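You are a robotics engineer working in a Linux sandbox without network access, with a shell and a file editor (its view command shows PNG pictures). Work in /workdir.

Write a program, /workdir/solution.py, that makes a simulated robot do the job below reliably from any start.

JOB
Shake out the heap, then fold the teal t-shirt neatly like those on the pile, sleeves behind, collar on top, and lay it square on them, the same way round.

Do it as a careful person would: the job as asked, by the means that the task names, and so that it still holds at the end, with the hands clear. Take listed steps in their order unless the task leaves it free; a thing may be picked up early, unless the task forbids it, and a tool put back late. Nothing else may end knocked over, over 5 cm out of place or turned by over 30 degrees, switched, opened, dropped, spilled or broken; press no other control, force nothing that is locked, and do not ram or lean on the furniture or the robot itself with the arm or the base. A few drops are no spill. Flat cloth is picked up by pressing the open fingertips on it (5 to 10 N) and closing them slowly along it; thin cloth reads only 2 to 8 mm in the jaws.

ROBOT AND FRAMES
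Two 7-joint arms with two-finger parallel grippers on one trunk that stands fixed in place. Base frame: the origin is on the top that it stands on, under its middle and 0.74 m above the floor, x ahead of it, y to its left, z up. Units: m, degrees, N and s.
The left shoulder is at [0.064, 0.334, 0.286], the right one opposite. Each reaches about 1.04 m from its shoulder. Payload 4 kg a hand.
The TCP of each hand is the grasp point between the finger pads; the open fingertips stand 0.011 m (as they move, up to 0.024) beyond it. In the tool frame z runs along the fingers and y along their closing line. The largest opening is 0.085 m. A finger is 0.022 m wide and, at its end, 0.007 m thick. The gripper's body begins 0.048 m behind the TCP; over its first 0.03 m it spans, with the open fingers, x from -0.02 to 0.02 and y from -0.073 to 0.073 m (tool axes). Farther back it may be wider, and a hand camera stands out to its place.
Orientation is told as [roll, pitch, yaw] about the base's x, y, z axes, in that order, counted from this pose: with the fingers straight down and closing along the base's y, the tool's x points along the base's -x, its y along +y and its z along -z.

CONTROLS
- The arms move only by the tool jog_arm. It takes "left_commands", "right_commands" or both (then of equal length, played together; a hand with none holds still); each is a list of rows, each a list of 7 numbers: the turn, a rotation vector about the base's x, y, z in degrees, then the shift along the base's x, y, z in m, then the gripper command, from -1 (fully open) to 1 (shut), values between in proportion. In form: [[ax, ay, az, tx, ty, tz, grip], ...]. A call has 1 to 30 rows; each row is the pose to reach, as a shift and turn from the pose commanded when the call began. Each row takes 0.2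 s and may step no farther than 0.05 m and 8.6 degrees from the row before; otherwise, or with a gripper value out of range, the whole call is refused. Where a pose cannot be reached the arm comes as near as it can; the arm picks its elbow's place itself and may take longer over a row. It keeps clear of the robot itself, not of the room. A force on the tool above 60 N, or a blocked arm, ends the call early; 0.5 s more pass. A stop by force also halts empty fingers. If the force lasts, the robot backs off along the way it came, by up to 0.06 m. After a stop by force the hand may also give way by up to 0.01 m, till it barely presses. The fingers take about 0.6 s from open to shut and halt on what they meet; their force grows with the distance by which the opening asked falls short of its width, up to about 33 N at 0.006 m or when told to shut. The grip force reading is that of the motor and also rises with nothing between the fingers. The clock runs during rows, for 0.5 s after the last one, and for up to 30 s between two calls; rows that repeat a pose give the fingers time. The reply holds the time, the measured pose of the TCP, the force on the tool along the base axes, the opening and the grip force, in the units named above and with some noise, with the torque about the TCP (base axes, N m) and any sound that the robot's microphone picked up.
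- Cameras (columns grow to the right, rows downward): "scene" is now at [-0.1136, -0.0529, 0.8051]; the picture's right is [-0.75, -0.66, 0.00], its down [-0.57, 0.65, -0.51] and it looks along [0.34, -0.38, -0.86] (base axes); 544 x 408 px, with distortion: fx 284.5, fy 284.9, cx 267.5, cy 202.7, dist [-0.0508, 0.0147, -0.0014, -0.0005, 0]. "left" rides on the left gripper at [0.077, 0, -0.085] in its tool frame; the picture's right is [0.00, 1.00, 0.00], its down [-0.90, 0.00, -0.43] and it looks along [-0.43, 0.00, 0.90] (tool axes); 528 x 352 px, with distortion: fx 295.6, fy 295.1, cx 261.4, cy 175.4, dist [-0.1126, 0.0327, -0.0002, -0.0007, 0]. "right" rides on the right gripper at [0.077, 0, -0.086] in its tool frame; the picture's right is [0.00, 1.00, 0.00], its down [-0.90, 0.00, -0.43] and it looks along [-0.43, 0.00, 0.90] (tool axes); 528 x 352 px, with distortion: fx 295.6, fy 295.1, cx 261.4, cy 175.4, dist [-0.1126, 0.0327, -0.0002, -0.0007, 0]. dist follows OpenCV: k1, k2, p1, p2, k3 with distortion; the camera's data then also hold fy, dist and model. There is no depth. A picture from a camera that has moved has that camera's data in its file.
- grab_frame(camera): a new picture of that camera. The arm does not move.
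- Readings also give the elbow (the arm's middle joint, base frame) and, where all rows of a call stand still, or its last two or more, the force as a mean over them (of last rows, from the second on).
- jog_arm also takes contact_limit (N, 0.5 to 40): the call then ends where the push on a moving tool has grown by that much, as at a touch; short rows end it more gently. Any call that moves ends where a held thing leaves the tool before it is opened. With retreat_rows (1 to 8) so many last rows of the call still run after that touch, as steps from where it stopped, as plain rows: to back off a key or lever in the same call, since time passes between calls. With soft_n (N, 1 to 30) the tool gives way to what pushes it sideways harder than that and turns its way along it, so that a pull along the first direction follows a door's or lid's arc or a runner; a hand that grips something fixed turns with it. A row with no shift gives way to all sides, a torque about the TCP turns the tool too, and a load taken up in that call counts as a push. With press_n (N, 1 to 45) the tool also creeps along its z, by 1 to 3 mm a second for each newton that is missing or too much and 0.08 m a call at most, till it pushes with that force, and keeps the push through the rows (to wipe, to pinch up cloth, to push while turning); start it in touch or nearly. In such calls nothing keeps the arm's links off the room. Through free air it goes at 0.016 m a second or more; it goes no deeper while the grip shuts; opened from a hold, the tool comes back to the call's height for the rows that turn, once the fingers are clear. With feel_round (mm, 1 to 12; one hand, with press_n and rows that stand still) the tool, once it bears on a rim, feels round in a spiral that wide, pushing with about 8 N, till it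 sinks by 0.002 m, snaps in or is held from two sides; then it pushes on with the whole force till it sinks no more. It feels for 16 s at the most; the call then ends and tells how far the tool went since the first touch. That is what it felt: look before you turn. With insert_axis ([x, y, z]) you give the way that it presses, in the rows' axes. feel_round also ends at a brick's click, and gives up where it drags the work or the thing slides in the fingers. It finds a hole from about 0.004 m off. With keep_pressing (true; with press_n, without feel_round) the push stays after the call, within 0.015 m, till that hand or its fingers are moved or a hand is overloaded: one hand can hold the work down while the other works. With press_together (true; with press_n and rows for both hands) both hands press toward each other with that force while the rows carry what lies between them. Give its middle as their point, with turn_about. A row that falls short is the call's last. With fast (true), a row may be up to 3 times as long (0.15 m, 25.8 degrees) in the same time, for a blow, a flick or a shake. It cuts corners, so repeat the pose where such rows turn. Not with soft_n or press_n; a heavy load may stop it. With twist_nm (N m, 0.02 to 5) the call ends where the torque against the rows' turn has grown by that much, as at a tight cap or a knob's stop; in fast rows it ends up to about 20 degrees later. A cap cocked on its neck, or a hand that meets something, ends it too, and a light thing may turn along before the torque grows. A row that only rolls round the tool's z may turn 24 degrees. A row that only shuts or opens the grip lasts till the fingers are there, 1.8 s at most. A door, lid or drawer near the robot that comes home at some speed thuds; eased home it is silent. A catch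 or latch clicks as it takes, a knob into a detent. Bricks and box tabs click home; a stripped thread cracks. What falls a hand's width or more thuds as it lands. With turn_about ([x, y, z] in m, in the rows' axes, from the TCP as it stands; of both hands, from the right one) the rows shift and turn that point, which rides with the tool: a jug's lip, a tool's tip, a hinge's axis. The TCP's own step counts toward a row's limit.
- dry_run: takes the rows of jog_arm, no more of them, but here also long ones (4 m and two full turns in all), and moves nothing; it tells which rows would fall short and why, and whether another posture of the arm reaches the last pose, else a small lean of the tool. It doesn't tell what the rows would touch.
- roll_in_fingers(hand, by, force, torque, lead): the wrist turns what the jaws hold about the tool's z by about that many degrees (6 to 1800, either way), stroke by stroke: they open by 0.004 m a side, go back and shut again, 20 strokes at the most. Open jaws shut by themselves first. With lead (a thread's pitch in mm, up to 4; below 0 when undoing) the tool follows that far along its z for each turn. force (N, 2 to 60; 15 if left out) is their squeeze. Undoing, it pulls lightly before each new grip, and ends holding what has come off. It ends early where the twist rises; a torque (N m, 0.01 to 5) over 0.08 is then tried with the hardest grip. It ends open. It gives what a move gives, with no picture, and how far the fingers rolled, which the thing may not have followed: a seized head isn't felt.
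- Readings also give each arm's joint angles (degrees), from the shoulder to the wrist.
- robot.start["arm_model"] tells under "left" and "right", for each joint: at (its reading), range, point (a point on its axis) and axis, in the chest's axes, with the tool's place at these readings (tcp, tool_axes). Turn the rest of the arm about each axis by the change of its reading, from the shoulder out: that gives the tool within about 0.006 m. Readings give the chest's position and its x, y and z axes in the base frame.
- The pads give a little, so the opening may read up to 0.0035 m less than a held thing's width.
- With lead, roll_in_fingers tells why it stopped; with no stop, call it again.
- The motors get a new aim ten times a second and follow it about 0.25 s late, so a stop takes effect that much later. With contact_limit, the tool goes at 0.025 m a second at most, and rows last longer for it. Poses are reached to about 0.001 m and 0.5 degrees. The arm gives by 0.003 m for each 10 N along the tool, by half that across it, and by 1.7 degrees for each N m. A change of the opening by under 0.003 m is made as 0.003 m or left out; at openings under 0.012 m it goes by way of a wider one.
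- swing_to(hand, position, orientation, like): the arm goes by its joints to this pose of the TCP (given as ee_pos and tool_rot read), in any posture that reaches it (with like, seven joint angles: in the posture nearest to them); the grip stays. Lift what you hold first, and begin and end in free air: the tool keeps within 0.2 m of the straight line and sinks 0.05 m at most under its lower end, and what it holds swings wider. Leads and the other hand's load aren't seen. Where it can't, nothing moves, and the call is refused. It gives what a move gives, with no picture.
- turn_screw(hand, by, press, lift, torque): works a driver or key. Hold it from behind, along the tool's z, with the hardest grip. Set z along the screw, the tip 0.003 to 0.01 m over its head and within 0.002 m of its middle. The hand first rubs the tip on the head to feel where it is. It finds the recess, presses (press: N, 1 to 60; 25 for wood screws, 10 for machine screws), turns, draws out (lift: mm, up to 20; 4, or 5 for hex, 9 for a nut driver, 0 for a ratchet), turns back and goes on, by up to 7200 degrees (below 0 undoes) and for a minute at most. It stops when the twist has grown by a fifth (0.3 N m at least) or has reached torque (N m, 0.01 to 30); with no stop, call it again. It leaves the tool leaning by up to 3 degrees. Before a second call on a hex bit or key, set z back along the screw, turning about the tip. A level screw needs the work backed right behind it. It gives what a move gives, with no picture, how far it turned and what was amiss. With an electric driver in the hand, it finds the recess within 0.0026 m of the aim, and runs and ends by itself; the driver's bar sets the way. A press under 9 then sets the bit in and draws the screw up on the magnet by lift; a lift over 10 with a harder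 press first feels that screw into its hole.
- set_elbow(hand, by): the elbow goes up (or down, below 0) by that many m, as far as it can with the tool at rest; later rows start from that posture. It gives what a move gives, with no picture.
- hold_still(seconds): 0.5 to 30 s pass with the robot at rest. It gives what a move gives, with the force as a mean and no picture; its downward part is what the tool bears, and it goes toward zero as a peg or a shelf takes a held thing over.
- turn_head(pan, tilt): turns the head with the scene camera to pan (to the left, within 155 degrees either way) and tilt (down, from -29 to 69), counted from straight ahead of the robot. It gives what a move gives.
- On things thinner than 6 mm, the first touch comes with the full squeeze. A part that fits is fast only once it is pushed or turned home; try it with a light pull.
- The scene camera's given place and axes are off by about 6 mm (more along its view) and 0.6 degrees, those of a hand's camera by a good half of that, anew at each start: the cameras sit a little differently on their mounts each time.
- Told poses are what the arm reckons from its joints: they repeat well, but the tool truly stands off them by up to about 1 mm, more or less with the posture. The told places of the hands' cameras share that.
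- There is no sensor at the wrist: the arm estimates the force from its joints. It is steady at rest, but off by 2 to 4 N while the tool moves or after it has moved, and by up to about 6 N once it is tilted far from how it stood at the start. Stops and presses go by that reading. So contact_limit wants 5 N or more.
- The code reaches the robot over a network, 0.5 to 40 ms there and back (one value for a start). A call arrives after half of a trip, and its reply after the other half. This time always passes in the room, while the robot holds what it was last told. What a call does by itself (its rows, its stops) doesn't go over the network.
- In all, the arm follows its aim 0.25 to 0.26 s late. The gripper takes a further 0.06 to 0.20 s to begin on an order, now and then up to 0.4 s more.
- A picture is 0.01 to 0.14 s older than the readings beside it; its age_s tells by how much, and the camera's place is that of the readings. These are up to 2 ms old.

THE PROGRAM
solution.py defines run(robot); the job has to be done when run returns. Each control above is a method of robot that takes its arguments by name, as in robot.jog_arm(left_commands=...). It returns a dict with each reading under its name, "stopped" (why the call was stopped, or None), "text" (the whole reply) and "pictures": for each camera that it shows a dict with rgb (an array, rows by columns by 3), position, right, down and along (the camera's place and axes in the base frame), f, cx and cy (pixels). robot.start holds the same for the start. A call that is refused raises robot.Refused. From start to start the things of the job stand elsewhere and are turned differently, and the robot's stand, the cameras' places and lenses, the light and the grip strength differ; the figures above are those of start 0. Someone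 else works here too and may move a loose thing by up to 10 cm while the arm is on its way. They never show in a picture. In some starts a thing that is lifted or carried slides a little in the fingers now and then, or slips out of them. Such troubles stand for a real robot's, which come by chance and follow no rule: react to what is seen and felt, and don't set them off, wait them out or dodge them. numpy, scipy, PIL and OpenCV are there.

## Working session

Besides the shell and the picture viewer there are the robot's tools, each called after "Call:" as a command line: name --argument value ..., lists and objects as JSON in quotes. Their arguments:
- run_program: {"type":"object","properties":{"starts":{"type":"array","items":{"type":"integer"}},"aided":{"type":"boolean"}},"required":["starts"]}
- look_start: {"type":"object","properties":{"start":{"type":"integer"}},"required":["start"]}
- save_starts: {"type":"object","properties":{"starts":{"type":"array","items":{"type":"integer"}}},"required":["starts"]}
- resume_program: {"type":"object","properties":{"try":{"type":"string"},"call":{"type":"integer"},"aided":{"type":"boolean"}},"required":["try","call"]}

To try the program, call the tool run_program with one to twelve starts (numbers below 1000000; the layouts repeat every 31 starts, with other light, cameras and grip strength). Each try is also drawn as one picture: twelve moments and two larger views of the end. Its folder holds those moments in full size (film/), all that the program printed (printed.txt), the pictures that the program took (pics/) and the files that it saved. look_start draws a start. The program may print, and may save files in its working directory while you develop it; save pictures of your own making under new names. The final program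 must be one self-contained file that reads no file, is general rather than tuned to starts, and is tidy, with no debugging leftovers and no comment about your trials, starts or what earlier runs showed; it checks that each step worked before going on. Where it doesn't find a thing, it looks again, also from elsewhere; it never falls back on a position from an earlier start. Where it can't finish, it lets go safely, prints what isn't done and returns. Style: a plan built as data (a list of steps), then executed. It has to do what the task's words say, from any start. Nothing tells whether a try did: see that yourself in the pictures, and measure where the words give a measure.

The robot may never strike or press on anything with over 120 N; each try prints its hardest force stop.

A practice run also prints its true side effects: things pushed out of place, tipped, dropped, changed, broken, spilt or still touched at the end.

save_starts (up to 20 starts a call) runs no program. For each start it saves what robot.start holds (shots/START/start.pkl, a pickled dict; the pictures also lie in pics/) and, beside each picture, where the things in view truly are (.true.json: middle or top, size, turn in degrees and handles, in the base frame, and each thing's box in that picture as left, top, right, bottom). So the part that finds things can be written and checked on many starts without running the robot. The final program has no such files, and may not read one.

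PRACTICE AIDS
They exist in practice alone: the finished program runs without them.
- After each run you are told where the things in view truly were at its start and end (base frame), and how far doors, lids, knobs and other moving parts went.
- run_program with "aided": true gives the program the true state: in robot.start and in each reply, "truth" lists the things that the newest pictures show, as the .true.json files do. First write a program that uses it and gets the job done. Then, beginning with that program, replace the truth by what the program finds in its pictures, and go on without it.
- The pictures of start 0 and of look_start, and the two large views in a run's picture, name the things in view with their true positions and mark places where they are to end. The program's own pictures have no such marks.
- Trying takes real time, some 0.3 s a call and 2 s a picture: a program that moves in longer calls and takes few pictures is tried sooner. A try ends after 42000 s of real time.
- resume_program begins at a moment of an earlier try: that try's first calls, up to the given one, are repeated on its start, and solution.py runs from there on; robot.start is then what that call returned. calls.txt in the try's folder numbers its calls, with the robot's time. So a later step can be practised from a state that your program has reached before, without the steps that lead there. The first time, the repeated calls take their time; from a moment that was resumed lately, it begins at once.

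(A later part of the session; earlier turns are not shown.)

```bash
cd /workdir/src; sed -n 261,500p f_steps.py; cat g_plan.py
```

```text
        rig.follow(route, 2, lift_count)
        rig.raise_elbows()
        hold = self.stretch(lay)
        for _ in range(1 if hold[4] > 0.25 else 2):
            self.shake(hold, 0.012)
        lay = replace(lay, width=hold[4] - 0.008)
        rig.follow(self.route_on(lay.lay_keys(self.pile, hold[3])), 1)
        self.laid = lay.frame
        return hold[4]

    def shake_by(self, corners, *lays):
        grips = np.array([corner.point + (0.022 + self.deeper) * corner.inward for corner in corners])
        options = [(lay, *lay.route(order, self.pile, 60)) for lay in lays for order in (grips, grips[::-1])]
        self.shake_and_lay(*min(options, key=lambda option: option[0].cost + option[1].cost))

    def run_tracks(self, tracks, firm=True):
        route = solve_either(tracks, self.pile)
        self.grasp(route, firm)
        self.rig.follow(route, 2)

    def push_pile(self, goal):
        route = solve_either([push_track(self.pile, goal)])
        self.rig.approach(route)
        self.rig.follow(route, 1)
        self.pile = replace(self.pile, origin=self.pile.at(self.pile.of(goal.origin)[0]))

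    def let_go(self):
        """Put down what the hands hold, open them and raise them clear of the cloth."""
        rig = self.rig
        holding = [hand for hand in HANDS if rig.holds(hand)]
        keys = {}
        for hand in HANDS:
            pose = rig.pose(hand)
            here = Key(pose[:3], pose[3], max(rig.gap[hand], 0.035), pose[4:])
            keys[hand] = [replace(here, point=lifted(pose[:2], max(pose[2], HOVER)))] * 4
            if hand in holding:
                low = replace(here, point=lifted(pose[:2], min(pose[2], 0.1)), gap=0.0)
                keys[hand] = [low] + release_keys(low, 0.035)
        rig.play(rig.rows(self.route_on(keys), 1))
        if holding:
            self.around = ring(np.mean([rig.pose(hand)[:2] for hand in holding], 0), 0.3)

    # ---- steps

    def rest(self):
        if not self.rig.travel({hand: self.rig.rests(hand)[2] for hand in HANDS}):
            raise Trouble("the arms don't get to their rests")

    def calibrate(self):
        points = self.survey()
        for hand in HANDS:
            home = SHOULDER[hand][:2]
            out = points[np.argmin(np.abs(norm(points - home) - 0.4) + 0.5 * norm(points - points.mean(0)))] - home
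            self.rig.calibrate(hand, home + np.clip(norm(out), 0.36, 0.44) * unit(out))

    def find(self):
        points = self.survey()
        view, _ = self.look(points, height=0.03)
        if not (self.pile and self.pile_stands(view)):
            near = (self.pile or view.frame).origin
            view, whole = self.look_for_folded(points, near, least_print=PRINT_AREA)
            self.measure_pile(view.xy[whole].mean(0))
        if self.collar:
            self.laid, self.collar, self.on_pile = None, None, False
        self.around = bounds(view.xy[self.shirt_in(view) & ~view.covered_by(self.pile, 0.025)], 0.04)
        self.place = plan_pile_place(self.pile)
        self.flat_lays = plan_flat_lays(self.table, self.pile, self.place)
        self.shaken_lay = self.flat_lays and plan_shaken_lay(self.table, self.pile, self.flat_lays)
        if not self.shaken_lay:
            raise Trouble('there is no room to spread the shirt')

    def unstack(self):
        place = folded_place(self.pile, self.flat)
        self.run_tracks(carry_tracks(like(self.pile, self.pile), place, self.pile, self.deeper), firm=False)
        self.around, self.on_pile = ring(place.origin, 0.18), False
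        self.look_at_shirt(place.angle)
        self.collar = collar_points(place, place.of(self.outline)[0].max() - 0.008)

    def unfold(self):
        """Lift the shirt by its collar and lay it out at full length."""
        lays = [lay.from_collar(shift) for lay in self.flat_lays.values() for shift in (0, 0.06, 0.12)]
        self.shake_by(self.collar, *lays)
        self.refolds += 1

    def shake_out(self):
        view, shirt = self.look_at_shirt()
        if self.laid:
            self.shake_by(self.sleeve_tips(), replace(self.shaken_lay, drop=0.39))
        else:
            self.shake_by(self.farthest_corners(view, shirt), self.shaken_lay)

    def spread(self):
        view, shirt = self.look_at_shirt(self.laid.angle)
        if not self.pile_stands(view):
            raise Trouble('the pile has been moved', 'find')
        hem = self.hem_corners()
        face_up = self.front_is_up(view, shirt, Frame(hem.mean(0), bearing(hem[0] - hem[1]) - 90))
        _, lay, route, count = spreads(hem, face_up, self.flat_lays, self.pile, self.deeper)
        if not lay or route.cost > 3 * TOO_HARD:
            front_near = self.shaken_lay.forward == face_up
            self.shaken_lay = plan_shaken_lay(self.table, self.pile, self.flat_lays, front_near)
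            raise Trouble('the hem lies where the hands cannot get at it', 'shake')
        self.taut = self.shake_and_lay(lay, route, count) / lay.width
        self.flat, self.laid = lay.frame, Frame(lay.frame.at(lay.run), lay.frame.angle + 180)
        self.on_pile = raised_by(self.pile, lay.frame) > 0

    def measure_flat(self):
        view, shirt = self.look_at_shirt(self.flat.angle)
        way = hem_way(view.xy[::4, ::4][(shirt & (self.on_pile | ~view.covered_by(self.pile, 0.012)))[::4, ::4]],
                      self.flat.angle)
        if abs(way - self.flat.angle) > 20:
            self.laid = Frame(self.laid.origin, way + 180)
            raise Trouble("it wasn't held by its hem", 'shake')
        self.align(self.flat.at(BODY))
        for _ in range(2):
            lower = [self.laid.origin] * 3 if self.on_pile else self.middles(BODY)
            self.align(np.vstack([[find_neck(self.outline, self.flat)] * 3, lower]))
        widths = np.array([self.out(1, s) + self.out(-1, s) for s in (0.06, 0.12, 0.25, 0.3, 0.36)])
        least = np.array([0.22, 0.31, 0.27, 0.27, 0.26]) - raised_by(self.pile, self.flat)
        length = np.mean([self.hem_at(side, 0.1) for side in (1, -1)]) + raised_by(self.pile, self.flat)
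        if length < 0.38 or (widths < least).any() or abs(self.taut - 1) > 0.11:
            raise Trouble("the shirt doesn't lie flat", 'shake')
        s, t = self.flat.of(view.xy)
        if view.area(view.printed & shirt & (s < 0.22) & (np.abs(t) < 0.1)) > PRINT_AREA / 2:
            raise Trouble('the shirt lies face up', 'shake' if self.on_pile else 'spread')

    def edge(self, side, station, crease):
        """Where a side's edge can be pinched on the table, and the crease to fold it about."""
        out = np.nan_to_num(self.out(side, station), nan=0.13)
        s, t = self.flat.of(self.table.within(self.flat.at(station, side * out), 0.006))
        return s, side * t - self.deeper, crease

    def fold_side(self, side):
        hem, edges = self.hem_at(side, 0.1), []
        for s, seen_at, inset in zip((SLEEVE_AT, hem - 0.018), (0.18, hem - 0.038), CREASES):
            crease = self.pile.width / 2 - inset
            wide = self.out(-side, seen_at) - crease            # the other side, if it is folded
            if abs(wide) < 0.035 and not self.on_pile:
                crease -= 0.7 * wide
            edges.append(self.edge(side, s, crease))
        self.run_tracks(side_tracks(self.flat, side, edges, self.pile), firm=False)
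        self.collar = collar_points(Frame(self.flat.origin, self.flat.angle + 180), 0.0)
        self.look_at_shirt(self.flat.angle)

    def trim(self):
        """Tuck in what still sticks out beyond the strip's sides."""
        def excess(side, s):
            return np.nan_to_num(self.out(side, s)) - half - ground(self.pile, self.flat.at(s)) / 2

        half = self.pile.width / 2
        for _ in range(2):
            if not self.on_pile:
                self.align(self.middles(BODY))
            most, side, station = max((excess(side, s), side, s)
                                      for side in (1, -1) for s in np.arange(0.04, 0.42, 0.01))
            if most < 0.01:
                return
            edge = self.edge(side, station, half - 0.015)
            self.run_tracks(side_tracks(self.flat, side, [edge], self.pile), firm=False)
            self.look_at_shirt(self.flat.angle)

    def fold_half(self):
        self.align_strip()
        s, t = self.flat.of(self.outline)
        shoulders = []
        for side in (1, -1):
            edge = np.nan_to_num(self.out(side, 0.05), nan=1)
            out = min(np.clip(edge - 0.014, *SHOULDERS_OUT), edge - 0.004)
            shoulders.append((s[np.abs(t - side * out) < 0.003].min() + self.deeper / 2, side * out))
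        self.run_tracks(half_tracks(self.flat, shoulders, self.pile))
        middle = self.pile if self.on_pile else Frame(self.flat.at(FOLDED_AT), self.flat.angle)
        self.around, self.stackings = ring(middle.origin, 0.18), 0
        self.collar = collar_points(middle, self.pile.length / 2)

    def fetch_pile(self):
        """See where the pile stands now, and draw it nearer if one hand can't reach it there."""
        before = self.pile
        self.measure_pile(before.origin)
        if norm(self.pile.origin - before.origin) > MOVED:
            self.place = plan_pile_place(self.pile)
        if abs(self.pile.of(self.place.origin)[0]) > 0.04:
            self.home = self.home or self.pile
            self.push_pile(self.place)
            self.measure_pile(self.pile.origin)

    def measure_folded(self):
        view, _ = self.look_at_shirt(self.flat.angle, 0.018)
        outline = view.outline(self.folded_in(view, self.flat.at(FOLDED_AT)))
        box = fit_box(outline, self.flat.angle)
        self.collar = collar_points(box, box.length / 2)
        if abs(box.length - self.pile.length - LONGER) > 0.024 or not -0.05 < box.width - self.pile.width < 0.01:
            raise Trouble("it hasn't come out the size of those on the pile", 'unfold')
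        s, t = box.of(outline)
        left, right = (np.percentile(side * t[s < -box.length / 4], 92) for side in (1, -1))
        box = replace(box, origin=box.at(0.0, (left - right) / 2), width=left + right)
        self.folded = towards_print(box, view.locate(self.pile_view, box)[0])

    def look_at_stack(self):
        """The frame of the shirt on the pile, how unlike the pile's print it is and how far it sticks out."""
        pile = self.pile
        self.around, self.on_pile = ring(pile.origin, 0.19), True
        self.collar = collar_points(pile, pile.length / 2)
        view, whole = self.look_for_folded(self.around, pile.origin, pile.angle, pile.top + 0.018)
        return *view.locate(self.pile_view, pile), pile.outside(view.outline(whole)).max()

    def measure_stacked(self):
        top, _, overhang = self.look_at_stack()
        if overhang > 0.06:
            raise Trouble('it hangs over the pile', 'find')
        self.folded = towards_print(like(self.pile, Frame(self.pile.at(LONGER / 2), self.pile.angle)), top)

    def stack(self):
        self.run_tracks(carry_tracks(self.folded, self.pile, self.pile, self.deeper), firm=False)
        self.stackings += 1

    def check_stack(self):
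        """A shirt that lies badly is laid down once more, and then folded anew."""
        top, misfit, overhang = self.look_at_stack()
        along, aside = self.pile.of(top.at(np.array([0.0, self.pile.length / 2])))
        faults = {'something sticks out': overhang / 0.021,
                  "it lies off the pile's edges": max(abs(along[0]) / 0.02, abs(aside[0]) / 0.023),
                  "its collar isn't in the middle": abs(aside[1]) / 0.028,
                  'it lies askew': abs(wrap(top.angle - self.pile.angle)) / 8.5,
                  "it isn't smooth": misfit / 0.28}
        worst = max(faults, key=faults.get)
        if faults[worst] > 1 + 0.08 * self.refolds:
            raise Trouble(worst, 'top' if self.stackings < 2 else 'unstack')

    def return_pile(self):
        for _ in range(2):
            if self.home is None or abs(self.pile.of(self.home.origin)[0]) < 0.04:
                return
            self.push_pile(self.home)
            pile = self.pile
            view, whole = self.look_for_folded(ring(pile.origin, 0.19), pile.origin, pile.angle, pile.top)
            self.pile = replace(pile, origin=view.xy[whole].mean(0))


# ---------------------------------------------------------------- the plan

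@dataclass
class Step:
    name: str
    aim: str
    action: object
    fallback: str               # the step to go back to, unless the trouble names another
    arguments: tuple = ()
    needed: object = bool       # whether the job, as it stands, calls for the step


def beside_pile(job):
    """Where there is no room beside it, the shirt is folded on the pile itself."""
    return not job.on_pile


def carried_there(job):
    return job.collar and job.on_pile and not raised_by(job.pile, job.flat)


PLAN = [
    Step('ready', 'bring the arms into their working posture', Job.rest, 'cameras'),
    Step('cameras', "find how the hands' cameras sit", Job.calibrate, 'find'),
    Step('find', 'find the heap and the pile', Job.find, 'find'),
    Step('unstack', 'take a badly folded shirt off the pile', Job.unstack, 'find', needed=carried_there),
    Step('unfold', 'undo a fold that went wrong', Job.unfold, 'shake', needed=lambda job: job.collar),
    Step('shake', 'shake out the heap', Job.shake_out, 'shake'),
    Step('room', 'have the pile where it stood', Job.return_pile, 'spread', needed=lambda job: job.home),
    Step('spread', 'lay the shirt out face down', Job.spread, 'shake'),
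    Step('measure', 'see that it lies flat', Job.measure_flat, 'shake'),
    Step('left side', 'fold one side and its sleeve onto the back', Job.fold_side, 'measure', (1,)),
    Step('right side', 'fold the other side onto the back', Job.fold_side, 'unfold', (-1,)),
    Step('trim', 'tuck in what sticks out', Job.trim, 'half'),
    Step('half', 'fold it in half, collar on top', Job.fold_half, 'unfold'),
    Step('fetch', 'have the pile within reach of both hands', Job.fetch_pile, 'fetch', needed=beside_pile),
    Step('size', "see that it has the pile's size", Job.measure_folded, 'unfold', needed=beside_pile),
    Step('top', 'see how it lies on the pile', Job.measure_stacked, 'unstack', needed=lambda job: job.on_pile),
    Step('stack', 'lift it by its fold and lay it square on the pile', Job.stack, 'size'),
    Step('check', 'see that it lies square on the pile', Job.check_stack, 'unstack'),
    Step('return', 'leave the pile where it stood', Job.return_pile, 'return', needed=lambda job: job.home),
    Step('clear', 'take the hands away', Job.rest, 'clear'),
]
MOST_SETBACKS = 12


def run(robot):
    job, names = Job(robot), [step.name for step in PLAN]
    index = setbacks = 0
    while index < len(PLAN):
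        step = PLAN[index]
        try:
            if step.needed(job):
                step.action(job, *step.arguments)
            index, job.deeper = index + 1, 0.0
        except Trouble as trouble:
            setbacks += 1
            with suppress(Trouble):
                job.let_go()
            if setbacks > MOST_SETBACKS:
                with suppress(Trouble):
                    job.return_pile()
                left = [later.aim for later in PLAN[index:] if later.needed(job)]
                print(f'Giving up, as {trouble}. Not done:', '; '.join(left))
                return
            if isinstance(trouble, Missed) and job.deeper < 0.03:
                job.deeper += 0.012
            else:
                index, job.deeper = names.index(trouble.then or step.fallback), 0.0
```

```bash
cd /workdir/src; cat z_dev.py; cat build.sh; cat t_plan.py t_state.py t_lib.py; cat ../dev/ed.py; cat v16.py
```

```text
# ================================================================ DEV
import time, traceback
_LOG=open('log.txt','w',buffering=1); _T0=time.time(); _JOB=[None]; _N=[0]; _STEP=['']; _CALLS=[0]; _RESUME=[None]
def _r(x):
    if isinstance(x,np.ndarray): return np.round(x,3).tolist()
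    if isinstance(x,(float,np.floating)): return round(float(x),3)
    return x
def log(*a):
    t=_JOB[0].rig.state['time_s'] if _JOB[0] else 0
    print('%6.1f %5.0f'%(t,time.time()-_T0),*[_r(x) for x in a],file=_LOG)
def _hands(rig):
    return ' '.join('%s w%.4f g%.0f z%.3f F%s'%(h[0],rig.state[h+'_width'],rig.state[h+'_gripper_force'],rig.state[h+'_ee_pos'][2],rig.state[h+'_contact_force']) for h in HANDS)
_call=Rig.call
def _call2(self,name,**a):
    try: out=_call(self,name,**a)
    except Trouble as e: log('   REFUSED',name,a.get('hand'),_r(np.array(a.get('position',0))),str(e)[:260]); raise
    _CALLS[0]+=1
    if out.get('stopped'): log('   STOP',name,out['stopped'][:120])
    for l in out.get('text','').split('\n'):
        if name!='set_elbow' and 'out of reach' in l or 'sound' in l or 'heard' in l or 'short' in l: log('   NOTE',l[:200])
    if name=='set_elbow' or name=='swing_to' and self.elbow_drift(a['hand'])>0.03: log('  ',name,a['hand'],self.elbow_drift(a['hand']),self.state[a['hand']+'_joint angles'])
    if name=='jog_arm':
        for h in HANDS:
            e=norm(Arm(h,self.pose(h)).elbow-self.state[h+'_elbow'])
            if e>0.13 and h+'_commands' in a: log('   elbow off',h,e,'twist',round(float(Arm(h,self.pose(h)).twist)),self.state[h+'_joint angles'])
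    if name=='grab_frame' and self.state.get(a['camera']+'_ee_pos',[0,0,1])[2]>0.22:
        for t in out.get('truth') or []:
            if t['name']=='teal t-shirt': log('   truth own',t['own_corners'],'neck',t['neck'],'top',t['top_z'],'open',t['lies_open'],*(['corners',t['corners']] if _STEP[0] in ('size','top','check','return') else []))
    return out
Rig.call=_call2
def _after(cls,name,f):
    g=getattr(cls,name)
    def w(self,*a,**k):
        out=g(self,*a,**k); f(self,out,*a,**k); return out
    setattr(cls,name,w)
_after(Rig,'work_fingers',lambda s,o,h,g,**k:len(g)>1 and log('   regrip',_hands(s)))
_after(Rig,'pinch',lambda s,o,*a,**k:log('   pinched',_hands(s)))
_after(Job,'stretch',lambda s,o,*a:log('   taut',o[4],_hands(s.rig)))
_after(Job,'measure_pile',lambda s,o,*a:log('   pile',s.pile.origin,s.pile.angle,s.pile.length,s.pile.width,s.pile.top))
_fb=fit_box
def fit_box(*a):
    f=_fb(*a); log('   box',f.origin,f.angle,f.length,f.width,'sticks',f.outside(a[0]).max()); return f
_after(Job,'front_is_up',lambda s,o,*a:log('   front up',o))
_after(Rig,'feel_height',lambda s,o,*a:log('   felt',o))
_app=Rig.approach
def _app2(self,route):
    log('   route %.1f'%route.cost,*['%s at %s yaw %.0f lean %.0f/%.0f'%(h[0],_r(p[1,:2]),p[1,3],norm(p[1,4:]),norm(p[:,4:]).max()) for h,p in route.poses.items()])
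    if _JOB[0] is not None and getattr(_JOB[0],'_view',None) is not None:
        v,name=_JOB[0]._view; im=cv2.imread(name)
        if im is not None:
            for h,p in route.poses.items():
                def px(xy): return tuple(int(round((v.ticks[-1]-c)/v.cell)) for c in v.frame.of(xy)[::-1])
                d=0.022*heading(p[1,3]+90); cv2.line(im,px(p[1,:2]-d),px(p[1,:2]+d),(0,0,255) if h=='left' else (255,0,255),1)
                cv2.circle(im,px(p[1,:2]),2,(0,0,255),-1)
            cv2.imwrite(name,im)
    return _app(self,route)
Rig.approach=_app2
def _saved(job,out,*a,**k):
    v=out[0]; _N[0]+=1; name='v%02d_%s.png'%(_N[0],_STEP[0].replace(' ',''))
    im=v.rgb[...,::-1].astype(np.uint8).copy(); im[~v.clear]//=2
    if job.pile is not None: im[(np.abs(job.pile.outside(v.xy))<0.001)&(np.indices(im.shape[:2]).sum(0)%6<2)]=(0,255,255)
    cv2.imwrite(name,im[::-1,::-1]); job._view=(v,name); log('   look',name,out[1],'eye',v.picture.position)
_after(Job,'look',_saved)
def _widths(job,*a,**k):
    s,t=job.flat.of(job.outline)
    log('   outline s',s.min(),s.max(),' '.join('%.2f:%.0f/%.0f'%(st,-1000*job.out(-1,st),1000*job.out(1,st)) for st in (0.03,0.06,0.12,0.18,0.24,0.3,0.36,0.4)))
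_after(Job,'fold_side',_widths); _after(Job,'measure_flat',_widths); _after(Job,'align_strip',_widths); _after(Job,'calibrate',lambda j,o:log('   cameras',{h:_r(e) for h,e in j.rig.camera_error.items()})); _after(TopView,'shift_from',lambda v,o,*a:log('   shifted',*o)); _after(Job,'trim',_widths)
_after(Job,'shift_under',lambda s,o,*a:log('   shift',a[0],o))
import pickle,dataclasses
def _pack(x):
    if dataclasses.is_dataclass(x): return ('DC',type(x).__name__,{k:_pack(v) for k,v in vars(x).items()})
    if isinstance(x,TopView): return ('TV',dict(x.picture.data,position=x.picture.position),x.picture.clear>0,_pack(x.frame),x.height,-x.ticks[0],x.cell)
    if isinstance(x,dict): return {k:_pack(v) for k,v in x.items()}
    if isinstance(x,list): return [_pack(v) for v in x]
    return x
def _unpack(x):
    if isinstance(x,tuple) and x and isinstance(x[0],str) and x[0]=='DC':
        c=globals()[x[1]]; names={f.name for f in dataclasses.fields(c)}; return c(**{k:_unpack(v) for k,v in x[2].items() if k in names})
    if isinstance(x,tuple) and x and isinstance(x[0],str) and x[0]=='TV':
        p=Picture(x[1],BODY_BALLS[:1,:3],[0],False); p.clear=x[2].astype(np.float32); return TopView(p,_unpack(x[3]),x[4],x[5],x[6])
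    if isinstance(x,dict): return {k:_unpack(v) for k,v in x.items()}
    if isinstance(x,list): return [_unpack(v) for v in x]
    return x
def _dump(job,name):
    pickle.dump(_pack({k:v for k,v in dict(vars(job),_cam=job.rig.camera_error).items() if k not in ('rig','_view')}),open(name,'wb'))
def resume(run,call,step,**over):
    def load(job):
        vars(job).update(_unpack(pickle.load(open('/workdir/runs/%s/state_%03d.pkl'%(run,call),'rb')))); vars(job).update(over); job.rig.camera_error=getattr(job,'_cam',{}); _CALLS[0]=call
    _RESUME[0]=(load,step)
def _trace(rig,tag):
    out=rig.robot.grab_frame(camera='scene'); _CALLS[0]+=1; _N[0]+=1
    cv2.imwrite('s%02d_%s.png'%(_N[0],tag),np.array(out['pictures']['scene']['rgb'])[...,::-1])
    t=[t for t in out.get('truth') or [] if t['name']=='teal t-shirt']
    log('   trace',tag,*[(h[0],_r(rig.pose(h)[:3]),_r(rig.pose(h)[3:].round())) for h in HANDS],*[(k,t[0][k]) for k in ('centre','neck','corners') if t])
class _Over(Exception): pass
_CAP=[1e9]; _END=[None,False]
for _s in PLAN:
    def _mk(st):
        def act(job,*a):
            _JOB[0]=job
            if _RESUME[0]:
                if _RESUME[0][1]!=st.name: return None
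                _RESUME[0][0](job); _RESUME[0]=None
            if job.rig.state['time_s']>_CAP[0] and st.name not in ('check','return','clear'): raise _Over()
            if _END[0]==st.name and _END[1]: raise _Over()
            if st.name=='check': _END[1]=True
            _STEP[0]=st.name; log('STEP',st.name,'after call',_CALLS[0]); _dump(job,'state_%03d.pkl'%_CALLS[0])
            try: return getattr(job,name)(*a)
            except Trouble as e: log('TROUBLE',e,'->',e.then,_hands(job.rig)); raise
            except _Over: raise
            except Exception: log(traceback.format_exc()); raise
        name=st.action.__name__; return act
    _s.action=_mk(_s); _s.needed=(lambda need,name:lambda job:_RESUME[0][1]==name if _RESUME[0] else need(job))(_s.needed,_s.name)
_IDS=@IDS@
def which(robot):
    t=[t for t in robot.start.get('truth') or [] if 'folded' in t['name']]
    if not t: return -1
    return min(_IDS,key=lambda s:np.abs(np.array(_IDS[s])-t[0]['centre'][:2]).sum())
_run=run
def run(robot):
    if 'variant' in globals(): variant(which(robot))
    try: _run(robot)
    except _Over: log('TIME CAP')
    log('END')
def _aim(job,*a,**k):
    log('   lays',{k:(_r(v.frame.origin),_r(v.frame.angle),v.forward,_r(v.run),_r(v.cost)) for k,v in dict(job.flat_lays,shaken=job.shaken_lay).items() if v},'place',job.place.origin)
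_after(Job,'find',_aim)
def _close(job,*a,**k):
    rig,pile=job.rig,job.pile
    if not hasattr(rig.robot,'dry_run'): return
    opts=[(float(Arm(h,p).strain(pile))+abs(w)/60+abs(l-30)/10,h,p) for h in HANDS for w in (0,30,-30,60,-60) for l in (30,15,0)
          for p in [np.r_[pile.at(0.09)+(0.05+l/300)*heading(pile.angle+w),0.15+(30-l)/500,pile.angle+w,l*heading(pile.angle+w)]]]
    c,h,p=min(opts,key=lambda o:o[0])
    if rig.travel({h:p,other_hand(h):rig.rests(other_hand(h))[2]}):
        cv2.imwrite('close%02d.png'%_N[0],rig.picture(h).rgb[...,::-1].astype(np.uint8))
        q=p.copy(); q[2]+=0.1; rig.swing(h,q)
_cs=Job.check_stack; _FORCE=[0,'unstack']
def _cs2(job):
    try: _cs(job)
    finally:
        with suppress(Trouble):
            v,p=job.view,job.pile; top,mis=v.locate(job.pile_view,p)
            log('   RESULT',tuple(round(float(x),3) for x in (p.outside(v.outline(job.folded_in(v,p.origin))).max(),*p.of(top.origin),wrap(top.angle-p.angle),mis)))
        if _CLOSE[0]: _close(job)
    if _FORCE[0]: _FORCE[0]-=1; raise Trouble('forced',_FORCE[1])
Job.check_stack=_cs2; _CLOSE=[True]
#!/bin/bash
# build.sh            -> clean solution.py ; build.sh dev [variant.py] -> with logging
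cd /workdir/src
cat a_head.py b_arm.py c_robot.py d_vision.py e_routes.py f_steps.py g_plan.py > /tmp/sol.py
if [ "$1" = dev ]; then
python3 - "$2" <<'P'
import sys
ids=open('/workdir/dev/piles.py').read().split('\n')[0][4:]
open('/tmp/sol.py','a').write(open('z_dev.py').read().replace('@IDS@',ids)+(open(sys.argv[1]).read() if sys.argv[1] else ''))
P
fi
cp /tmp/sol.py ../solution.py; python3 -m py_compile ../solution.py && wc -l ../solution.py; rm -rf ../__pycache__
from t_lib import *
T=pickle.load(open('/workdir/dev/tables.pkl','rb'))
def world(s):
    th,lo,hi=T[s]; f=Frame(np.zeros(2),np.degrees(th))
    return Box(f.at(*((lo+hi)/2)),f.angle,*(hi-lo)),replace(true_pile(s),length=0.222,width=0.186)
def show(l): return '-' if not l else '%s %4.0f %s %3.0f'%(l.frame.origin.round(2),wrap(l.frame.angle),'F' if l.forward else 'B',l.cost)
def one(s):
    t=time.process_time(); table,pile=world(s); place=plan_pile_place(pile)
    fl=plan_flat_lays(table,pile,place); best=min(fl.values(),key=lambda l:l.cost); flat=Frame(best.frame.at(NECK_AT),best.frame.angle); fp=folded_place(pile,flat)
    def unf(box):
        g=np.array([c.point+0.022*c.inward for c in collar_points(box,box.length/2)])
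        return [round(min(l.from_collar(sh).route(o,place,60)[0].cost for o in (g,g[::-1]))) for l in fl.values() for sh in (0,0.06,0.12)]
    c=lambda a,b:round(solve_either(carry_tracks(a,b,place),place).cost)
    return '%2d d %.2f | %s | %s | carry %d relay %d unstack %d | direct %s table %s'%(s,norm(place.origin-pile.origin),show(fl.get(True)),show(fl.get(False)),c(fp,place),c(like(pile,place),place),c(like(pile,place),fp),unf(place),unf(fp))
if __name__=='__main__':
    from multiprocessing import Pool
    for l in Pool(2).imap(one,[int(a) for a in sys.argv[1:]] or (5,7,8,9,10,12,13,17,20,22,23,24,25,27,1,2,3,4,6,11,16,18,21,26,0,15,19,28,29,30,14)): print(l,flush=True)
"""helpers to load saved job states with the present source"""
import re,os
from t_lib import *
import dataclasses,t_lib
def _unpack(x):
    if isinstance(x,tuple) and x and isinstance(x[0],str) and x[0]=='DC':
        c=getattr(t_lib,x[1]); names={f.name for f in dataclasses.fields(c)}; return c(**{k:_unpack(x[2].get(k)) for k in names})
    if isinstance(x,tuple) and x and isinstance(x[0],str) and x[0]=='TV':
        p=Picture(x[1],BODY_BALLS[:1,:3],[0],False); p.clear=x[2].astype(np.float32); return TopView(p,_unpack(x[3]),x[4],x[5],x[6])
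    if isinstance(x,dict): return {k:_unpack(v) for k,v in x.items()}
    if isinstance(x,list): return [_unpack(v) for v in x]
    return x
def state(run,step,n=0):
    d=glob.glob(f'/workdir/runs/{run}')[0]; T=open(d+'/log.txt').read(); ms=list(re.finditer(r'STEP %s after call (\d+)'%step,T))
    if not ms: return None
    m=ms[n]; job=Job.__new__(Job); vars(job).update(_unpack(pickle.load(open(d+'/state_%03d.pkl'%int(m[1]),'rb'))))
    necks=re.findall(r'neck (\[.*?\])',T[:m.start()]); job.true_neck=np.array(json.loads(necks[-1])) if necks else None
    return job
def px(v,xy): return tuple(int(round((v.ticks[-1]-c)/v.cell)) for c in v.frame.of(xy)[::-1])
def grid(ims,cols):
    ims=ims+[np.zeros_like(ims[0])]*(-len(ims)%cols); cv2.imwrite('/workdir/pics/v.png',np.vstack([np.hstack(ims[i:i+cols]) for i in range(0,len(ims),cols)]))
import sys,time,pickle,glob,json; sys.path.insert(0,'/workdir/dev')
from common import truth,loadpic,load
exec(''.join(open('/workdir/src/'+f).read() for f in ('a_head.py','b_arm.py','c_robot.py','d_vision.py','e_routes.py','f_steps.py','g_plan.py')))
def pic(path):
    return Picture(loadpic(path),BODY_BALLS[:,:3],BODY_BALLS[:,3],'scene' not in path)
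def true_pile(s):
    p=[t for t in truth(s%31) if 'folded' in t['name'] and t['centre'][2]>0.02][0]
    return Box(np.array(p['centre'][:2]),p['yaw']+90,0.229,0.189,0.042)
def draw(v,*masks):
    im=v.rgb[...,::-1].astype(np.uint8).copy()
    for m,c in zip(masks,[(0,0,255),(255,0,0),(0,255,255),(255,0,255),(255,255,255)]):
        im[m&~v.morph(m,cv2.MORPH_ERODE,0.001)]=c
    return np.ascontiguousarray(im[::-1,::-1])
from mont import mont
def sub(f,old,new):
    f='/workdir/src/'+f; s=open(f).read(); assert s.count(old)==1,(f,s.count(old),old); open(f,'w').write(s.replace(old,new))
def between(f,a,b,new):
    f='/workdir/src/'+f; s=open(f).read(); i=s.index(a); j=s.index(b,i) if b else len(s); open(f,'w').write(s[:i]+new+s[j:])
def variant(s):
    if s in (8,19,16): _FORCE[0]=1
    _CAP[0]=800
```

```bash
cd /workdir/src; cat t_mock.py; cat ../dev/mocksum.py; ls ../runs | tail -30; df -h /workdir | tail -1
```

```text
"""python3 t_mock.py starts... : runs ../solution.py (dev build) on a kinematic mock"""
import sys,os,time,pickle,glob,json; sys.path.insert(0,'/workdir/dev')
from common import truth,load,loadpic
import numpy as np, cv2
SRC=open('/workdir/solution.py').read()
TAB=pickle.load(open('/workdir/dev/tables.pkl','rb'))
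HEAP=np.array([(0.13,0),(0.11,0.05),(0.085,0.055),(0.06,0.08),(0.02,0.065),(-0.04,0.06),(-0.08,0.045),(-0.07,0.015),(-0.12,0.005),(-0.095,-0.075),(-0.075,-0.07),(-0.05,-0.087),(0.03,-0.095),(0.08,-0.075)])
def half(p): return np.array(list(p)+[(s,-t) for s,t in p[::-1]])
FLAT=half([(0.008,0),(0,0.055),(0.02,0.095),(0.06,0.16),(0.11,0.22),(0.18,0.2),(0.19,0.16),(0.415,0.16)])
SHAKEN=half([(0.03,0),(0.03,0.16),(0.22,0.165),(0.27,0.21),(0.33,0.21),(0.28,0.08),(0.24,0)])
DOTS=[((0.0,0),(230,225,50)),((0.02,-0.034),(40,170,90)),((0.06,-0.034),(45,125,220)),((0.08,0),(140,80,200)),((0.06,0.034),(200,60,65)),((0.02,0.034),(240,130,70))]
def terms(G,a,pile):
    g=type('g',(),G)
    body=g.gap_between(a.balls[...,:-1,:],g.ARM_RADII[:-1],g.BODY_BALLS[:,:3],g.BODY_BALLS[:,3])
    own=(g.norm(a.balls[...,:7,:]-a.shoulder)-g.ARM_RADII[:7]-0.07).min(-1)
    low=(a.balls[...,2:6,2]-g.ARM_RADII[2:6]).min(-1)
    return 'span %.2f bend %.0f twist %.0f rad %.2f body %.3f own %.3f low %.3f'%(a.span,a.bend,a.twist,a.radius,body,own,low)
def mock(s):
    os.makedirs(f'/tmp/mock/{s}',exist_ok=True); os.chdir(f'/tmp/mock/{s}')
    for f in glob.glob('*.png'): os.remove(f)
    G={}; exec(SRC,G); g=type('g',(),G); Frame,R=G['Frame'],G['Rotation']
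    tr=truth(s); p=[t for t in tr if 'folded' in t['name'] and t['centre'][2]>0.02][0]
    pile=G['Box'](np.array(p['centre'][:2]),p['yaw']+90,0.222,0.184,0.04)
    oc=np.array([t for t in tr if t['name']=='teal t-shirt'][0]['own_corners'])[:,:2]
    W=dict(frame=Frame(oc[2:].mean(0),G['bearing'](oc[3]-oc[2])),poly=HEAP,dots=None,taut=0.41)
    class Refused(Exception): pass
    class Rob:
        def __init__(self):
            self.start=dict(load(s),truth=tr); self.st={k:v for k,v in self.start.items() if k not in ('pictures','truth')}; self.t=0; self.cpu=time.process_time()
        def axes(self,h): return R.from_euler('xyz',self.st[h+'_tool_rot'],degrees=True).as_matrix()*[-1,1,-1]
        def put(self,h,pos,ax):
            st=self.st; st[h+'_ee_pos']=list(map(float,pos)); st[h+'_tool_rot']=R.from_matrix(ax*[-1,1,-1]).as_euler('xyz',degrees=True).tolist()
            lean=np.degrees(np.arccos(np.clip(-ax[2,2],-1,1)))*G['unit'](-ax[:2,2]); pose=np.r_[pos-G['tcp_shift'](ax),0,lean]
            x,y,_=ax[:,0]@G['tool_axes'](pose); pose[3]=-np.degrees(np.arctan2(y,x)); a=G['Arm'](h,pose)
            st[h+'_elbow']=a.elbow.tolist(); st[h+'_joint angles']=[0,10,0,90,0,80,float(a.twist)*(-1 if h=='left' else 1)]
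            return a
        def out(self,dt,stopped=None,**k):
            self.t+=dt+time.process_time()-self.cpu; self.st['time_s']=self.t; o=dict(self.st,stopped=stopped,text='',**k); self.cpu=time.process_time(); return o
        def swing_to(self,hand,position,orientation,like):
            a=self.put(hand,position,R.from_euler('xyz',orientation,degrees=True).as_matrix()*[-1,1,-1]); return self.out(5)
        def set_elbow(self,**k): return self.out(2)
        def turn_head(self,**k): return self.out(1)
        def hold_still(self,seconds): return self.out(seconds)
        def jog_arm(self,fast=False,press_n=None,contact_limit=None,**k):
            c={h[:-9]:np.array(v) for h,v in k.items() if h.endswith('_commands')}; n=len(next(iter(c.values()))); m=3 if fast else 1; stopped=None
            base={h:(np.array(self.st[h+'_ee_pos']),self.axes(h)) for h in c}
            for h,rows in c.items():
                if len(rows)!=n or n>30: raise Refused('count')
                r=np.vstack([np.zeros(7),rows]); q=R.from_rotvec(r[:,:3],degrees=True)
                if np.linalg.norm(np.diff(r[:,3:6],axis=0),axis=1).max()>0.05*m or np.degrees((q[1:]*q[:-1].inv()).magnitude()).max()>8.6*m: raise Refused('step too far')
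            worst=0
            for i in range(n):
                A={h:self.put(h,base[h][0]+c[h][i,3:6],R.from_rotvec(c[h][i,:3],degrees=True).as_matrix()@base[h][1]) if h in c else self.put(h,np.array(self.st[h+'_ee_pos']),self.axes(h)) for h in ('left','right')}
                v=[float(A[h].strain(None if G['_STEP'][0] in ('fetch','return') else pile)) for h in A]+[float(A['left'].crowding(A['right'].balls))]
                if max(v)>worst: worst=max(v); why=np.round(v,1).tolist(),i,n,G['_STEP'][0],terms(G,A['left' if v[0]>v[1] else 'right'],pile)
                if contact_limit and len(c)==1 and self.st[list(c)[0]+'_ee_pos'][2]<0.067: h=list(c)[0]; self.st[h+'_ee_pos'][2]=0.066; stopped='force'; break
                if contact_limit and len(c)==2 and np.linalg.norm(np.subtract(self.st['left_ee_pos'],self.st['right_ee_pos']))>W['taut']-0.035: stopped='force'; break
            if worst>4: G['log']('   MOCK strain l,r,crowd',why)
            for h in c:
                gap=(1-c[h][-1,6])*0.0425; self.st[h+'_width']=max(gap,0.006); self.st[h+'_gripper_force']=30 if gap<1e-4 else 0
            return self.out(0.2*n+0.5+(2 if press_n or contact_limit else 0),stopped)
        def grab_frame(self,camera):
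            if camera=='scene': return self.out(0,pictures=self.start['pictures'])
            t=time.process_time()
            d=dict(self.start['pictures'][camera]); ax=self.axes(camera); ca=ax@G['HAND_CAMERA_AXES']; ca/=np.linalg.norm(ca,axis=0)
            d.update(position=np.array(self.st[camera+'_ee_pos'])+ax@G['HAND_CAMERA'],right=ca[:,0],down=ca[:,1],along=ca[:,2])
            im=np.zeros_like(d['rgb']); im[:]=(190,155,105); d['rgb']=im; P=G['Picture'](d,np.zeros((0,3)),[],False,{'left':(0.004,-0.006),'right':(-0.007,0.002)}[camera])
            def poly(xy,z,col):
                xy=np.vstack([np.linspace(a,b,12) for a,b in zip(xy,np.roll(xy,-1,0))]); px=P.pixels(G['lifted'](xy,z)); px=px[px[:,0]>-9000]
                if len(px)>2: cv2.fillPoly(im,[np.round(px*16).astype(np.int32)],col,cv2.LINE_AA,4)
            def dots(f,z):
                for (a,b),col in DOTS: poly(G['ring'](f.at(a,b),0.018),z,col)
            poly(pile.at(*(np.array([(1,1),(1,-1),(-1,-1),(-1,1)])*[0.111,0.092]).T),0.03,(65,170,170)); dots(Frame(pile.at(-0.015),pile.angle+180),0.04)
            xy=W['frame'].at(*W['poly'].T); z=W.get('z',0.008)
            poly(xy,z,(65,170,170))
            if W['dots']: dots(W['dots'],z)
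            self.cpu+=time.process_time()-t
            return self.out(0,pictures={camera:d})
    Rob.Refused=Refused
    J=G['Job']; sal=J.shake_and_lay
    def sal2(self,lay,*a,**k):
        W['taut']=lay.width+0.01; o=sal(self,lay,*a,**k); W.update(frame=lay.frame if lay.run<0.35 else Frame(lay.frame.at(0.035),lay.frame.angle),poly=SHAKEN if lay.run<0.35 else FLAT if lay.run>0.42 else np.where(FLAT[:,:1]>0.185,FLAT*[0.93,0.92],FLAT),dots=None,z=0.008)
        if lay.width<0.2: W.update(frame=Frame(lay.frame.at(lay.run+0.01),lay.frame.angle+180),poly=FLAT*[1,0.72])
        if lay.run<0.35 and ((self.rig_first_left_is_3)==lay.forward): W['dots']=Frame(lay.frame.at(0.2),lay.frame.angle+180)
        return o
    J.shake_and_lay=sal2
    pin=G['Rig'].pinch
    def pin2(self,route,*a,**k):
        job=G['_JOB'][0]; step=G['_STEP'][0]
        if os.environ.get('KEYS')==step:
            for h,ps in route.poses.items():
                for q in ps: a_=G['Arm'](h,q); G['log']('   MOCK key',h[0],np.round(q[:3],2).tolist(),np.round(q[3:]).tolist(),round(float(a_.strain(pile)),1),terms(G,a_,pile))
        if step=='shake': job.rig_first_left_is_3=bool(np.linalg.norm(route.poses['left'][1,:2]-oc[3])<0.06) if W['poly'] is HEAP else bool(W['frame'].of(route.poses['left'][1,:2])[1]>0)
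        if 'side' in step:
            k_=1 if 'left' in step else -1; q=W['poly'].copy(); q[:,1]=k_*np.minimum(k_*q[:,1],0.092); W['poly']=q
        if step=='half':
            f=Frame(pile.at(-0.38),pile.angle) if job.on_pile else W['frame']; W.update(frame=Frame(f.at(0.38),f.angle),poly=np.array([(1,1),(1,-1),(-1,-1),(-1,1)])*[0.117,0.088],dots=Frame(f.at(0.365),f.angle+180),z=0.06 if job.on_pile else 0.02)
        if step=='unstack': f=job.flat; W.update(frame=Frame(f.at(0.38),f.angle),dots=Frame(f.at(0.365),f.angle+180),z=0.02)
        if step=='stack': W.update(frame=pile,dots=Frame(pile.at(-0.015),pile.angle+180),z=0.06)
        return pin(self,route,*a,**k)
    G['Rig'].pinch=pin2
    pp=J.push_pile
    def pp2(self,goal):
        pp(self,goal); pile.origin=self.pile.origin
        if G['_STEP'][0]=='return': W.update(dots=Frame(pile.at(-0.015),pile.angle+180))
    J.push_pile=pp2
    ron=J.route_on
    def ron2(self,keys):
        r=ron(self,keys)
        if os.environ.get('KEYS')=='on':
            for h,ps in r.poses.items():
                for q in ps: a_=G['Arm'](h,q); G['log']('   MOCK key',h[0],np.round(q[:3],2).tolist(),np.round(q[3:]).tolist(),round(float(a_.strain(pile)),1),terms(G,a_,pile))
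        return r
    J.route_on=ron2
    try: G['run'](Rob())
    except Exception as e:
        import traceback; G['log']('CRASH',traceback.format_exc())
    return s
if __name__=='__main__':
    from multiprocessing import Pool
    cv2.setNumThreads(1)
    L=[int(a) for a in sys.argv[1:]] or list(range(31))
    for s in Pool(2).imap(mock,L):
        lines=open(f'/tmp/mock/{s}/log.txt').read().split('\n')
        print(s,'t',lines[-2].split()[0] if lines[-2].split() else '','routes',' '.join(l.split()[3] for l in lines if ' route ' in l),*['\n     '+l[15:190] for l in lines if 'TROUBLE' in l or 'MOCK s' in l or 'Error' in l][:3])
import sys
for s in [int(a) for a in sys.argv[1:]] or range(31):
    lines=open(f'/tmp/mock/{s}/log.txt').read().split('\n'); seen=set(); ex=[]
    for l in lines:
        if 'TROUBLE' in l or 'Error' in l: ex.append(l[15:150])
        elif 'MOCK' in l:
            k=l.split("'")[1]
            if k not in seen: seen.add(k); ex.append(l[39:170])
    print(s,lines[-2][-3:],'routes',' '.join(l.split()[3] for l in lines if ' route ' in l),*['\n     '+l for l in ex[:4]])
025_start295
025_start297
025_start300
025_start305
026_start282
026_start291
027_start311
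027_start312
027_start313
027_start314
027_start316
027_start321
027_start322
027_start325
027_start326
027_start328
027_start331
027_start336
028_start341
028_start344
028_start346
028_start349
028_start354
028_start355
028_start356
028_start357
028_start359
028_start360
028_start369
028_start370
/dev/vda        252G  7.4G   74G  10% /
```

```bash
cd /workdir; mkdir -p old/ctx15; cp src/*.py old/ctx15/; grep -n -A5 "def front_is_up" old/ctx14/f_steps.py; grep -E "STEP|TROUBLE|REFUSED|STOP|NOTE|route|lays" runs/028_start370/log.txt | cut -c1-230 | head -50
```

```text
138:    def front_is_up(self, view, shirt, hem):
139-        """Whether the print's lower dots show where they can't be the pile's; s runs from the hem."""
140-        s, t = hem.of(view.xy)
141-        own = ~view.covered_by(self.pile, 0.03) | (s < PRINT_REACH) & (np.abs(t) < 0.1)
142-        return view.area(view.lower_print & shirt & own) > DOT_AREA
143-
   0.0     0 STEP ready after call 0
  15.3    10 STEP cameras after call 2
  63.8    46 STEP find after call 17
  72.2    55    route 0.5 r at [0.218, -0.524] yaw 315 lean 6/6
  84.5    64    STOP jog_arm stopped in row 4 (right hand): the force on the tool changed by as much as was asked; the commanded pose now lies on the
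  85.5    66    STOP jog_arm stopped in row 1 (right hand): the force on the tool changed by as much as was asked; the commanded pose now lies on the
  87.0   238    lays {True: ([0.197, 0.041], -42.908, True, 0.43, 103.608), False: ([0.536, -0.328], 127.092, False, 0.43, 30.773), 'shaken': ([0.261, -0.154], 47.092, True, 0.29, 11.695)} place [0.218, -0.524]
  87.0   238 STEP shake after call 32
 121.0   261    route 3.8 l at [0.33, -0.3] yaw 304 lean 6/30 r at [0.513, -0.387] yaw 334 lean 0/8
 154.8   924    STOP jog_arm stopped in row 4 (right hand): the force on the tool changed by as much as was asked; the commanded pose now lies on the
 163.5  1112 STEP spread after call 48
 171.7  1119    route 6.3 l at [0.2, -0.079] yaw 322 lean 6/50 r at [0.413, -0.243] yaw 142 lean 0/24
 197.9  1298    STOP jog_arm stopped in row 2 (right hand): the force on the tool changed by as much as was asked; the commanded pose now lies on the
 209.5  1456 STEP measure after call 64
 228.1  1472 STEP left side after call 72
 228.1  1472    route 0.7 r at [0.31, -0.331] yaw 308 lean 6/35 l at [0.159, -0.075] yaw 308 lean 0/35
 255.2  1630 STEP right side after call 85
 255.2  1630    route 0.8 r at [0.601, -0.102] yaw 308 lean 0/29 l at [0.41, 0.102] yaw 308 lean 0/35
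 285.2  1799 STEP trim after call 98
 285.2  1799 STEP half after call 98
 285.2  1800    route 22.1 r at [0.457, -0.32] yaw 398 lean 12/12 l at [0.555, -0.256] yaw 428 lean 30/35
 322.6  2278 STEP fetch after call 108
 330.1  2284 STEP size after call 111
 336.0  2289 STEP stack after call 114
 336.0  2289    route 70.8 r at [0.292, -0.085] yaw 252 lean 12/25 l at [0.379, -0.006] yaw 222 lean 24/68
 367.7  2630    NOTE left hand out of reach, approached as far as the arm can: row 18 (row 18: joint 4 at its end (1 is at the shoulder); short by 0.028 m and 2.0 degrees)
 367.7  2630    REFUSED jog_arm None 0 the robot refused a move (row 1 steps farther than a row can; nothing moved)
 367.7  2630 TROUBLE the robot refused a move (row 1 steps farther than a row can; nothing moved) -> None l w0.0064 g34 z0.318 F[5.8, -17.0, -4.8] r w0.0075 g27 z0.326 F[-3.0, 18.8, 1.3]
 370.5  2678    NOTE right hand out of reach, approached as far as the arm can: row 1 (row 1: the arm can't take that pose from this posture; short by 0.0 m and 4.0 degrees)
 370.5  2678 STEP size after call 125
 370.5  2679    REFUSED swing_to left [0.44, 0.33, 0.27] the robot refused a move (it found no way there; nothing moved)
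 370.5  2679    REFUSED swing_to right [0.25, -0.02, 0.275] the robot refused a move (it found no way there; nothing moved)
 383.5  2705 TROUBLE I can't see the shirt -> find l w0.0352 g0 z0.270 F[0.5, 0.2, -1.2] r w0.0852 g0 z0.275 F[-0.3, 0.1, -0.7]
 385.2  2706 STEP find after call 131
 404.1  2765    lays {True: ([0.117, 0.011], -23.206, True, 0.43, 100.598), False: ([0.538, -0.33], 126.794, False, 0.43, 32.53), 'shaken': ([0.263, -0.155], 46.794, True, 0.29, 11.576)} place [0.218, -0.524]
 404.1  2765 STEP shake after call 139
 437.2  2784 TROUBLE I can't see two corners to take the shirt by -> find l w0.0352 g0 z0.270 F[0.8, -0.2, -1.4] r w0.0852 g0 z0.275 F[-0.2, 0.7, -0.7]
 439.0  2785 STEP find after call 143
 441.3  2832    lays {True: ([0.117, 0.011], -23.206, True, 0.43, 100.598), False: ([0.538, -0.33], 126.794, False, 0.43, 32.53), 'shaken': ([0.263, -0.155], 46.794, True, 0.29, 11.576)} place [0.218, -0.524]
 441.3  2832 STEP shake after call 147
 473.4  2851 TROUBLE I can't see two corners to take the shirt by -> find l w0.0352 g0 z0.270 F[0.7, -0.1, -1.5] r w0.0852 g0 z0.276 F[-1.5, 1.0, -0.2]
 475.2  2853 STEP find after call 151
 477.5  2903    lays {True: ([0.117, 0.011], -23.206, True, 0.43, 100.598), False: ([0.538, -0.33], 126.794, False, 0.43, 32.53), 'shaken': ([0.263, -0.155], 46.794, True, 0.29, 11.576)} place [0.218, -0.524]
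 477.5  2903 STEP shake after call 155
 509.5  2922 TROUBLE I can't see two corners to take the shirt by -> find l w0.0352 g0 z0.270 F[0.7, 0.1, -1.7] r w0.0852 g0 z0.276 F[-1.3, 0.4, 0.3]
 511.3  2923 STEP find after call 159
 513.6  2961    lays {True: ([0.117, 0.011], -23.206, True, 0.43, 100.598), False: ([0.538, -0.33], 126.794, False, 0.43, 32.53), 'shaken': ([0.263, -0.155], 46.794, True, 0.29, 11.576)} place [0.218, -0.524]
 513.6  2961 STEP shake after call 163
 545.6  2979 TROUBLE I can't see two corners to take the shirt by -> find l w0.0352 g0 z0.270 F[0.8, -0.2, -1.6] r w0.0852 g0 z0.275 F[-0.6, -0.5, 0.4]
 547.3  2981 STEP find after call 167
```

```bash
cd /workdir; grep -E "STEP|TROUBLE|REFUSED|STOP|NOTE|route|lays" runs/028_start355/log.txt | cut -c1-250 | head -50; grep -h -E "REFUSED jog|NOTE" runs/02[4-8]*/log.txt | cut -c15-130 | sed 's/[0-9.]\+/N/g' | sort | uniq -c | sort -rn | head
```

```text
   0.0     0 STEP ready after call 0
  15.4    10 STEP cameras after call 2
  63.5    50 STEP find after call 17
  88.0    70    route 0.0 l at [0.473, 0.385] yaw 0 lean 0/0
  99.1    78    STOP jog_arm stopped in row 4 (left hand): the force on the tool changed by as much as was asked; the commanded pose now lies on the 
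 100.1    80    STOP jog_arm stopped in row 1 (left hand): the force on the tool changed by as much as was asked; the commanded pose now lies on the 
 101.6   221    lays {True: ([0.17, 0.171], -40.985, True, 0.43, 14.63), False: ([0.584, -0.177], 139.015, False, 0.43, 27.461), 'shaken': ([0.265, -0.091], 49.015, True, 0.29, 10.204)} place [0.473, 0.385]
 101.6   221 STEP shake after call 36
 139.0   249    route 8.3 l at [0.15, 0.505] yaw 301 lean 18/30 r at [0.253, 0.335] yaw 301 lean 6/11
 172.5   823    STOP jog_arm stopped in row 4 (right hand): the force on the tool changed by as much as was asked; the commanded pose now lies on the
 181.8  1044 STEP spread after call 52
 190.9  1051    route 3.4 l at [0.162, 0.034] yaw 317 lean 6/11 r at [0.357, -0.15] yaw 137 lean 0/30
 215.3  1216    STOP jog_arm stopped in row 2 (right hand): the force on the tool changed by as much as was asked; the commanded pose now lies on the
 223.2  1342    STOP jog_arm stopped in row 23 (right hand): the force on the tool passed its limit at 60 N (the readings are from after the stop); t
 223.2  1342 TROUBLE a move was stopped (stopped in row 23 (right hand): the force on the tool passed its limit at 60 N (the readings are from after the stop); the commanded pose is now the measured one) -> None l w0.0299 g0 z0.045 F[-0.3, -0.7, -0.6
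 225.1  1357 STEP shake after call 69
 244.8  1372    route 2.6 l at [0.134, -0.073] yaw 7 lean 0/30 r at [0.593, -0.015] yaw 7 lean 0/8
 274.3  1729    STOP jog_arm stopped in row 3 (right hand): the force on the tool changed by as much as was asked; the commanded pose now lies on the
 283.4  1885 STEP spread after call 90
 291.4  1892    route 11.5 l at [0.25, 0.012] yaw 105 lean 0/35 r at [0.353, -0.135] yaw 105 lean 6/24
 321.1  2057    STOP jog_arm stopped in row 2 (left hand): the force on the tool changed by as much as was asked; the commanded pose now lies on the 
 322.3  2078    STOP jog_arm stopped in row 1 (right hand): the force on the tool changed by as much as was asked; the commanded pose now lies on the
 336.3  2304 STEP measure after call 108
 352.2  2316 TROUBLE the shirt doesn't lie flat -> shake l w0.0848 g0 z0.452 F[0.2, -0.4, 0.8] r w0.0853 g0 z0.269 F[1.7, 0.1, 1.5]
 354.2  2318 STEP shake after call 117
 361.3  2324    route 2.5 l at [0.567, 0.065] yaw 234 lean 0/30 r at [0.37, -0.202] yaw 54 lean 0/8
 392.9  2701    STOP jog_arm stopped in row 3 (left hand): the force on the tool changed by as much as was asked; the commanded pose now lies on the 
 394.2  2716    STOP jog_arm stopped in row 1 (right hand): the force on the tool changed by as much as was asked; the commanded pose now lies on the
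 403.4  2840 STEP spread after call 135
 412.7  2852    route 5.9 l at [0.213, 0.118] yaw 319 lean 6/11 r at [0.365, -0.069] yaw 129 lean 12/30
 437.0  2994    STOP jog_arm stopped in row 3 (right hand): the force on the tool changed by as much as was asked; the commanded pose now lies on the
 446.3  3085 STEP measure after call 151
 467.7  3101 TROUBLE it wasn't held by its hem -> shake l w0.0853 g0 z0.270 F[1.3, -1.1, 0.3] r w0.0853 g0 z0.456 F[2.7, -0.2, 0.8]
 469.7  3102 STEP shake after call 159
 489.1  3116    route 2.7 l at [0.503, 0.178] yaw 255 lean 0/30 r at [0.391, -0.227] yaw 255 lean 0/8
 513.7  3272    STOP jog_arm stopped in row 3 (left hand): the force on the tool changed by as much as was asked; the commanded pose now lies on the 
 524.2  3406 STEP spread after call 178
 532.2  3413    route 7.0 l at [0.25, 0.05] yaw 318 lean 6/35 r at [0.439, -0.12] yaw 138 lean 6/24
 557.0  3530    STOP jog_arm stopped in row 2 (right hand): the force on the tool changed by as much as was asked; the commanded pose now lies on the
 567.3  3629 STEP measure after call 194
 591.0  3646 STEP left side after call 204
 591.0  3646    route 1.5 r at [0.355, -0.249] yaw 322 lean 0/19 l at [0.171, -0.011] yaw 322 lean 0/35
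 620.6  3739 STEP right side after call 217
 620.6  3739    route 0.5 r at [0.61, 0.071] yaw 322 lean 0/35 l at [0.363, 0.224] yaw 322 lean 0/35
 654.0  3835 STEP trim after call 230
 654.0  3835 STEP half after call 230
 654.0  3835    route 12.5 r at [0.524, -0.178] yaw 411 lean 24/24 l at [0.601, -0.088] yaw 411 lean 12/22
 685.0  4026 STEP fetch after call 239
 695.1  4034 STEP size after call 243
 698.7  4037 STEP stack after call 246
     14   NOTE right hand out of reach, approached as far as the arm can: row N (row N: the arm would meet the robot's body;
      1   REFUSED jog_arm None N the robot refused a move (row N steps farther than a row can; nothing moved)
      1   NOTE right hand out of reach, approached as far as the arm can: row N (row N: the arm can't take that pose from th
      1   NOTE left hand out of reach, approached as far as the arm can: row N (row N: joint N at its end (N is at the sho
```

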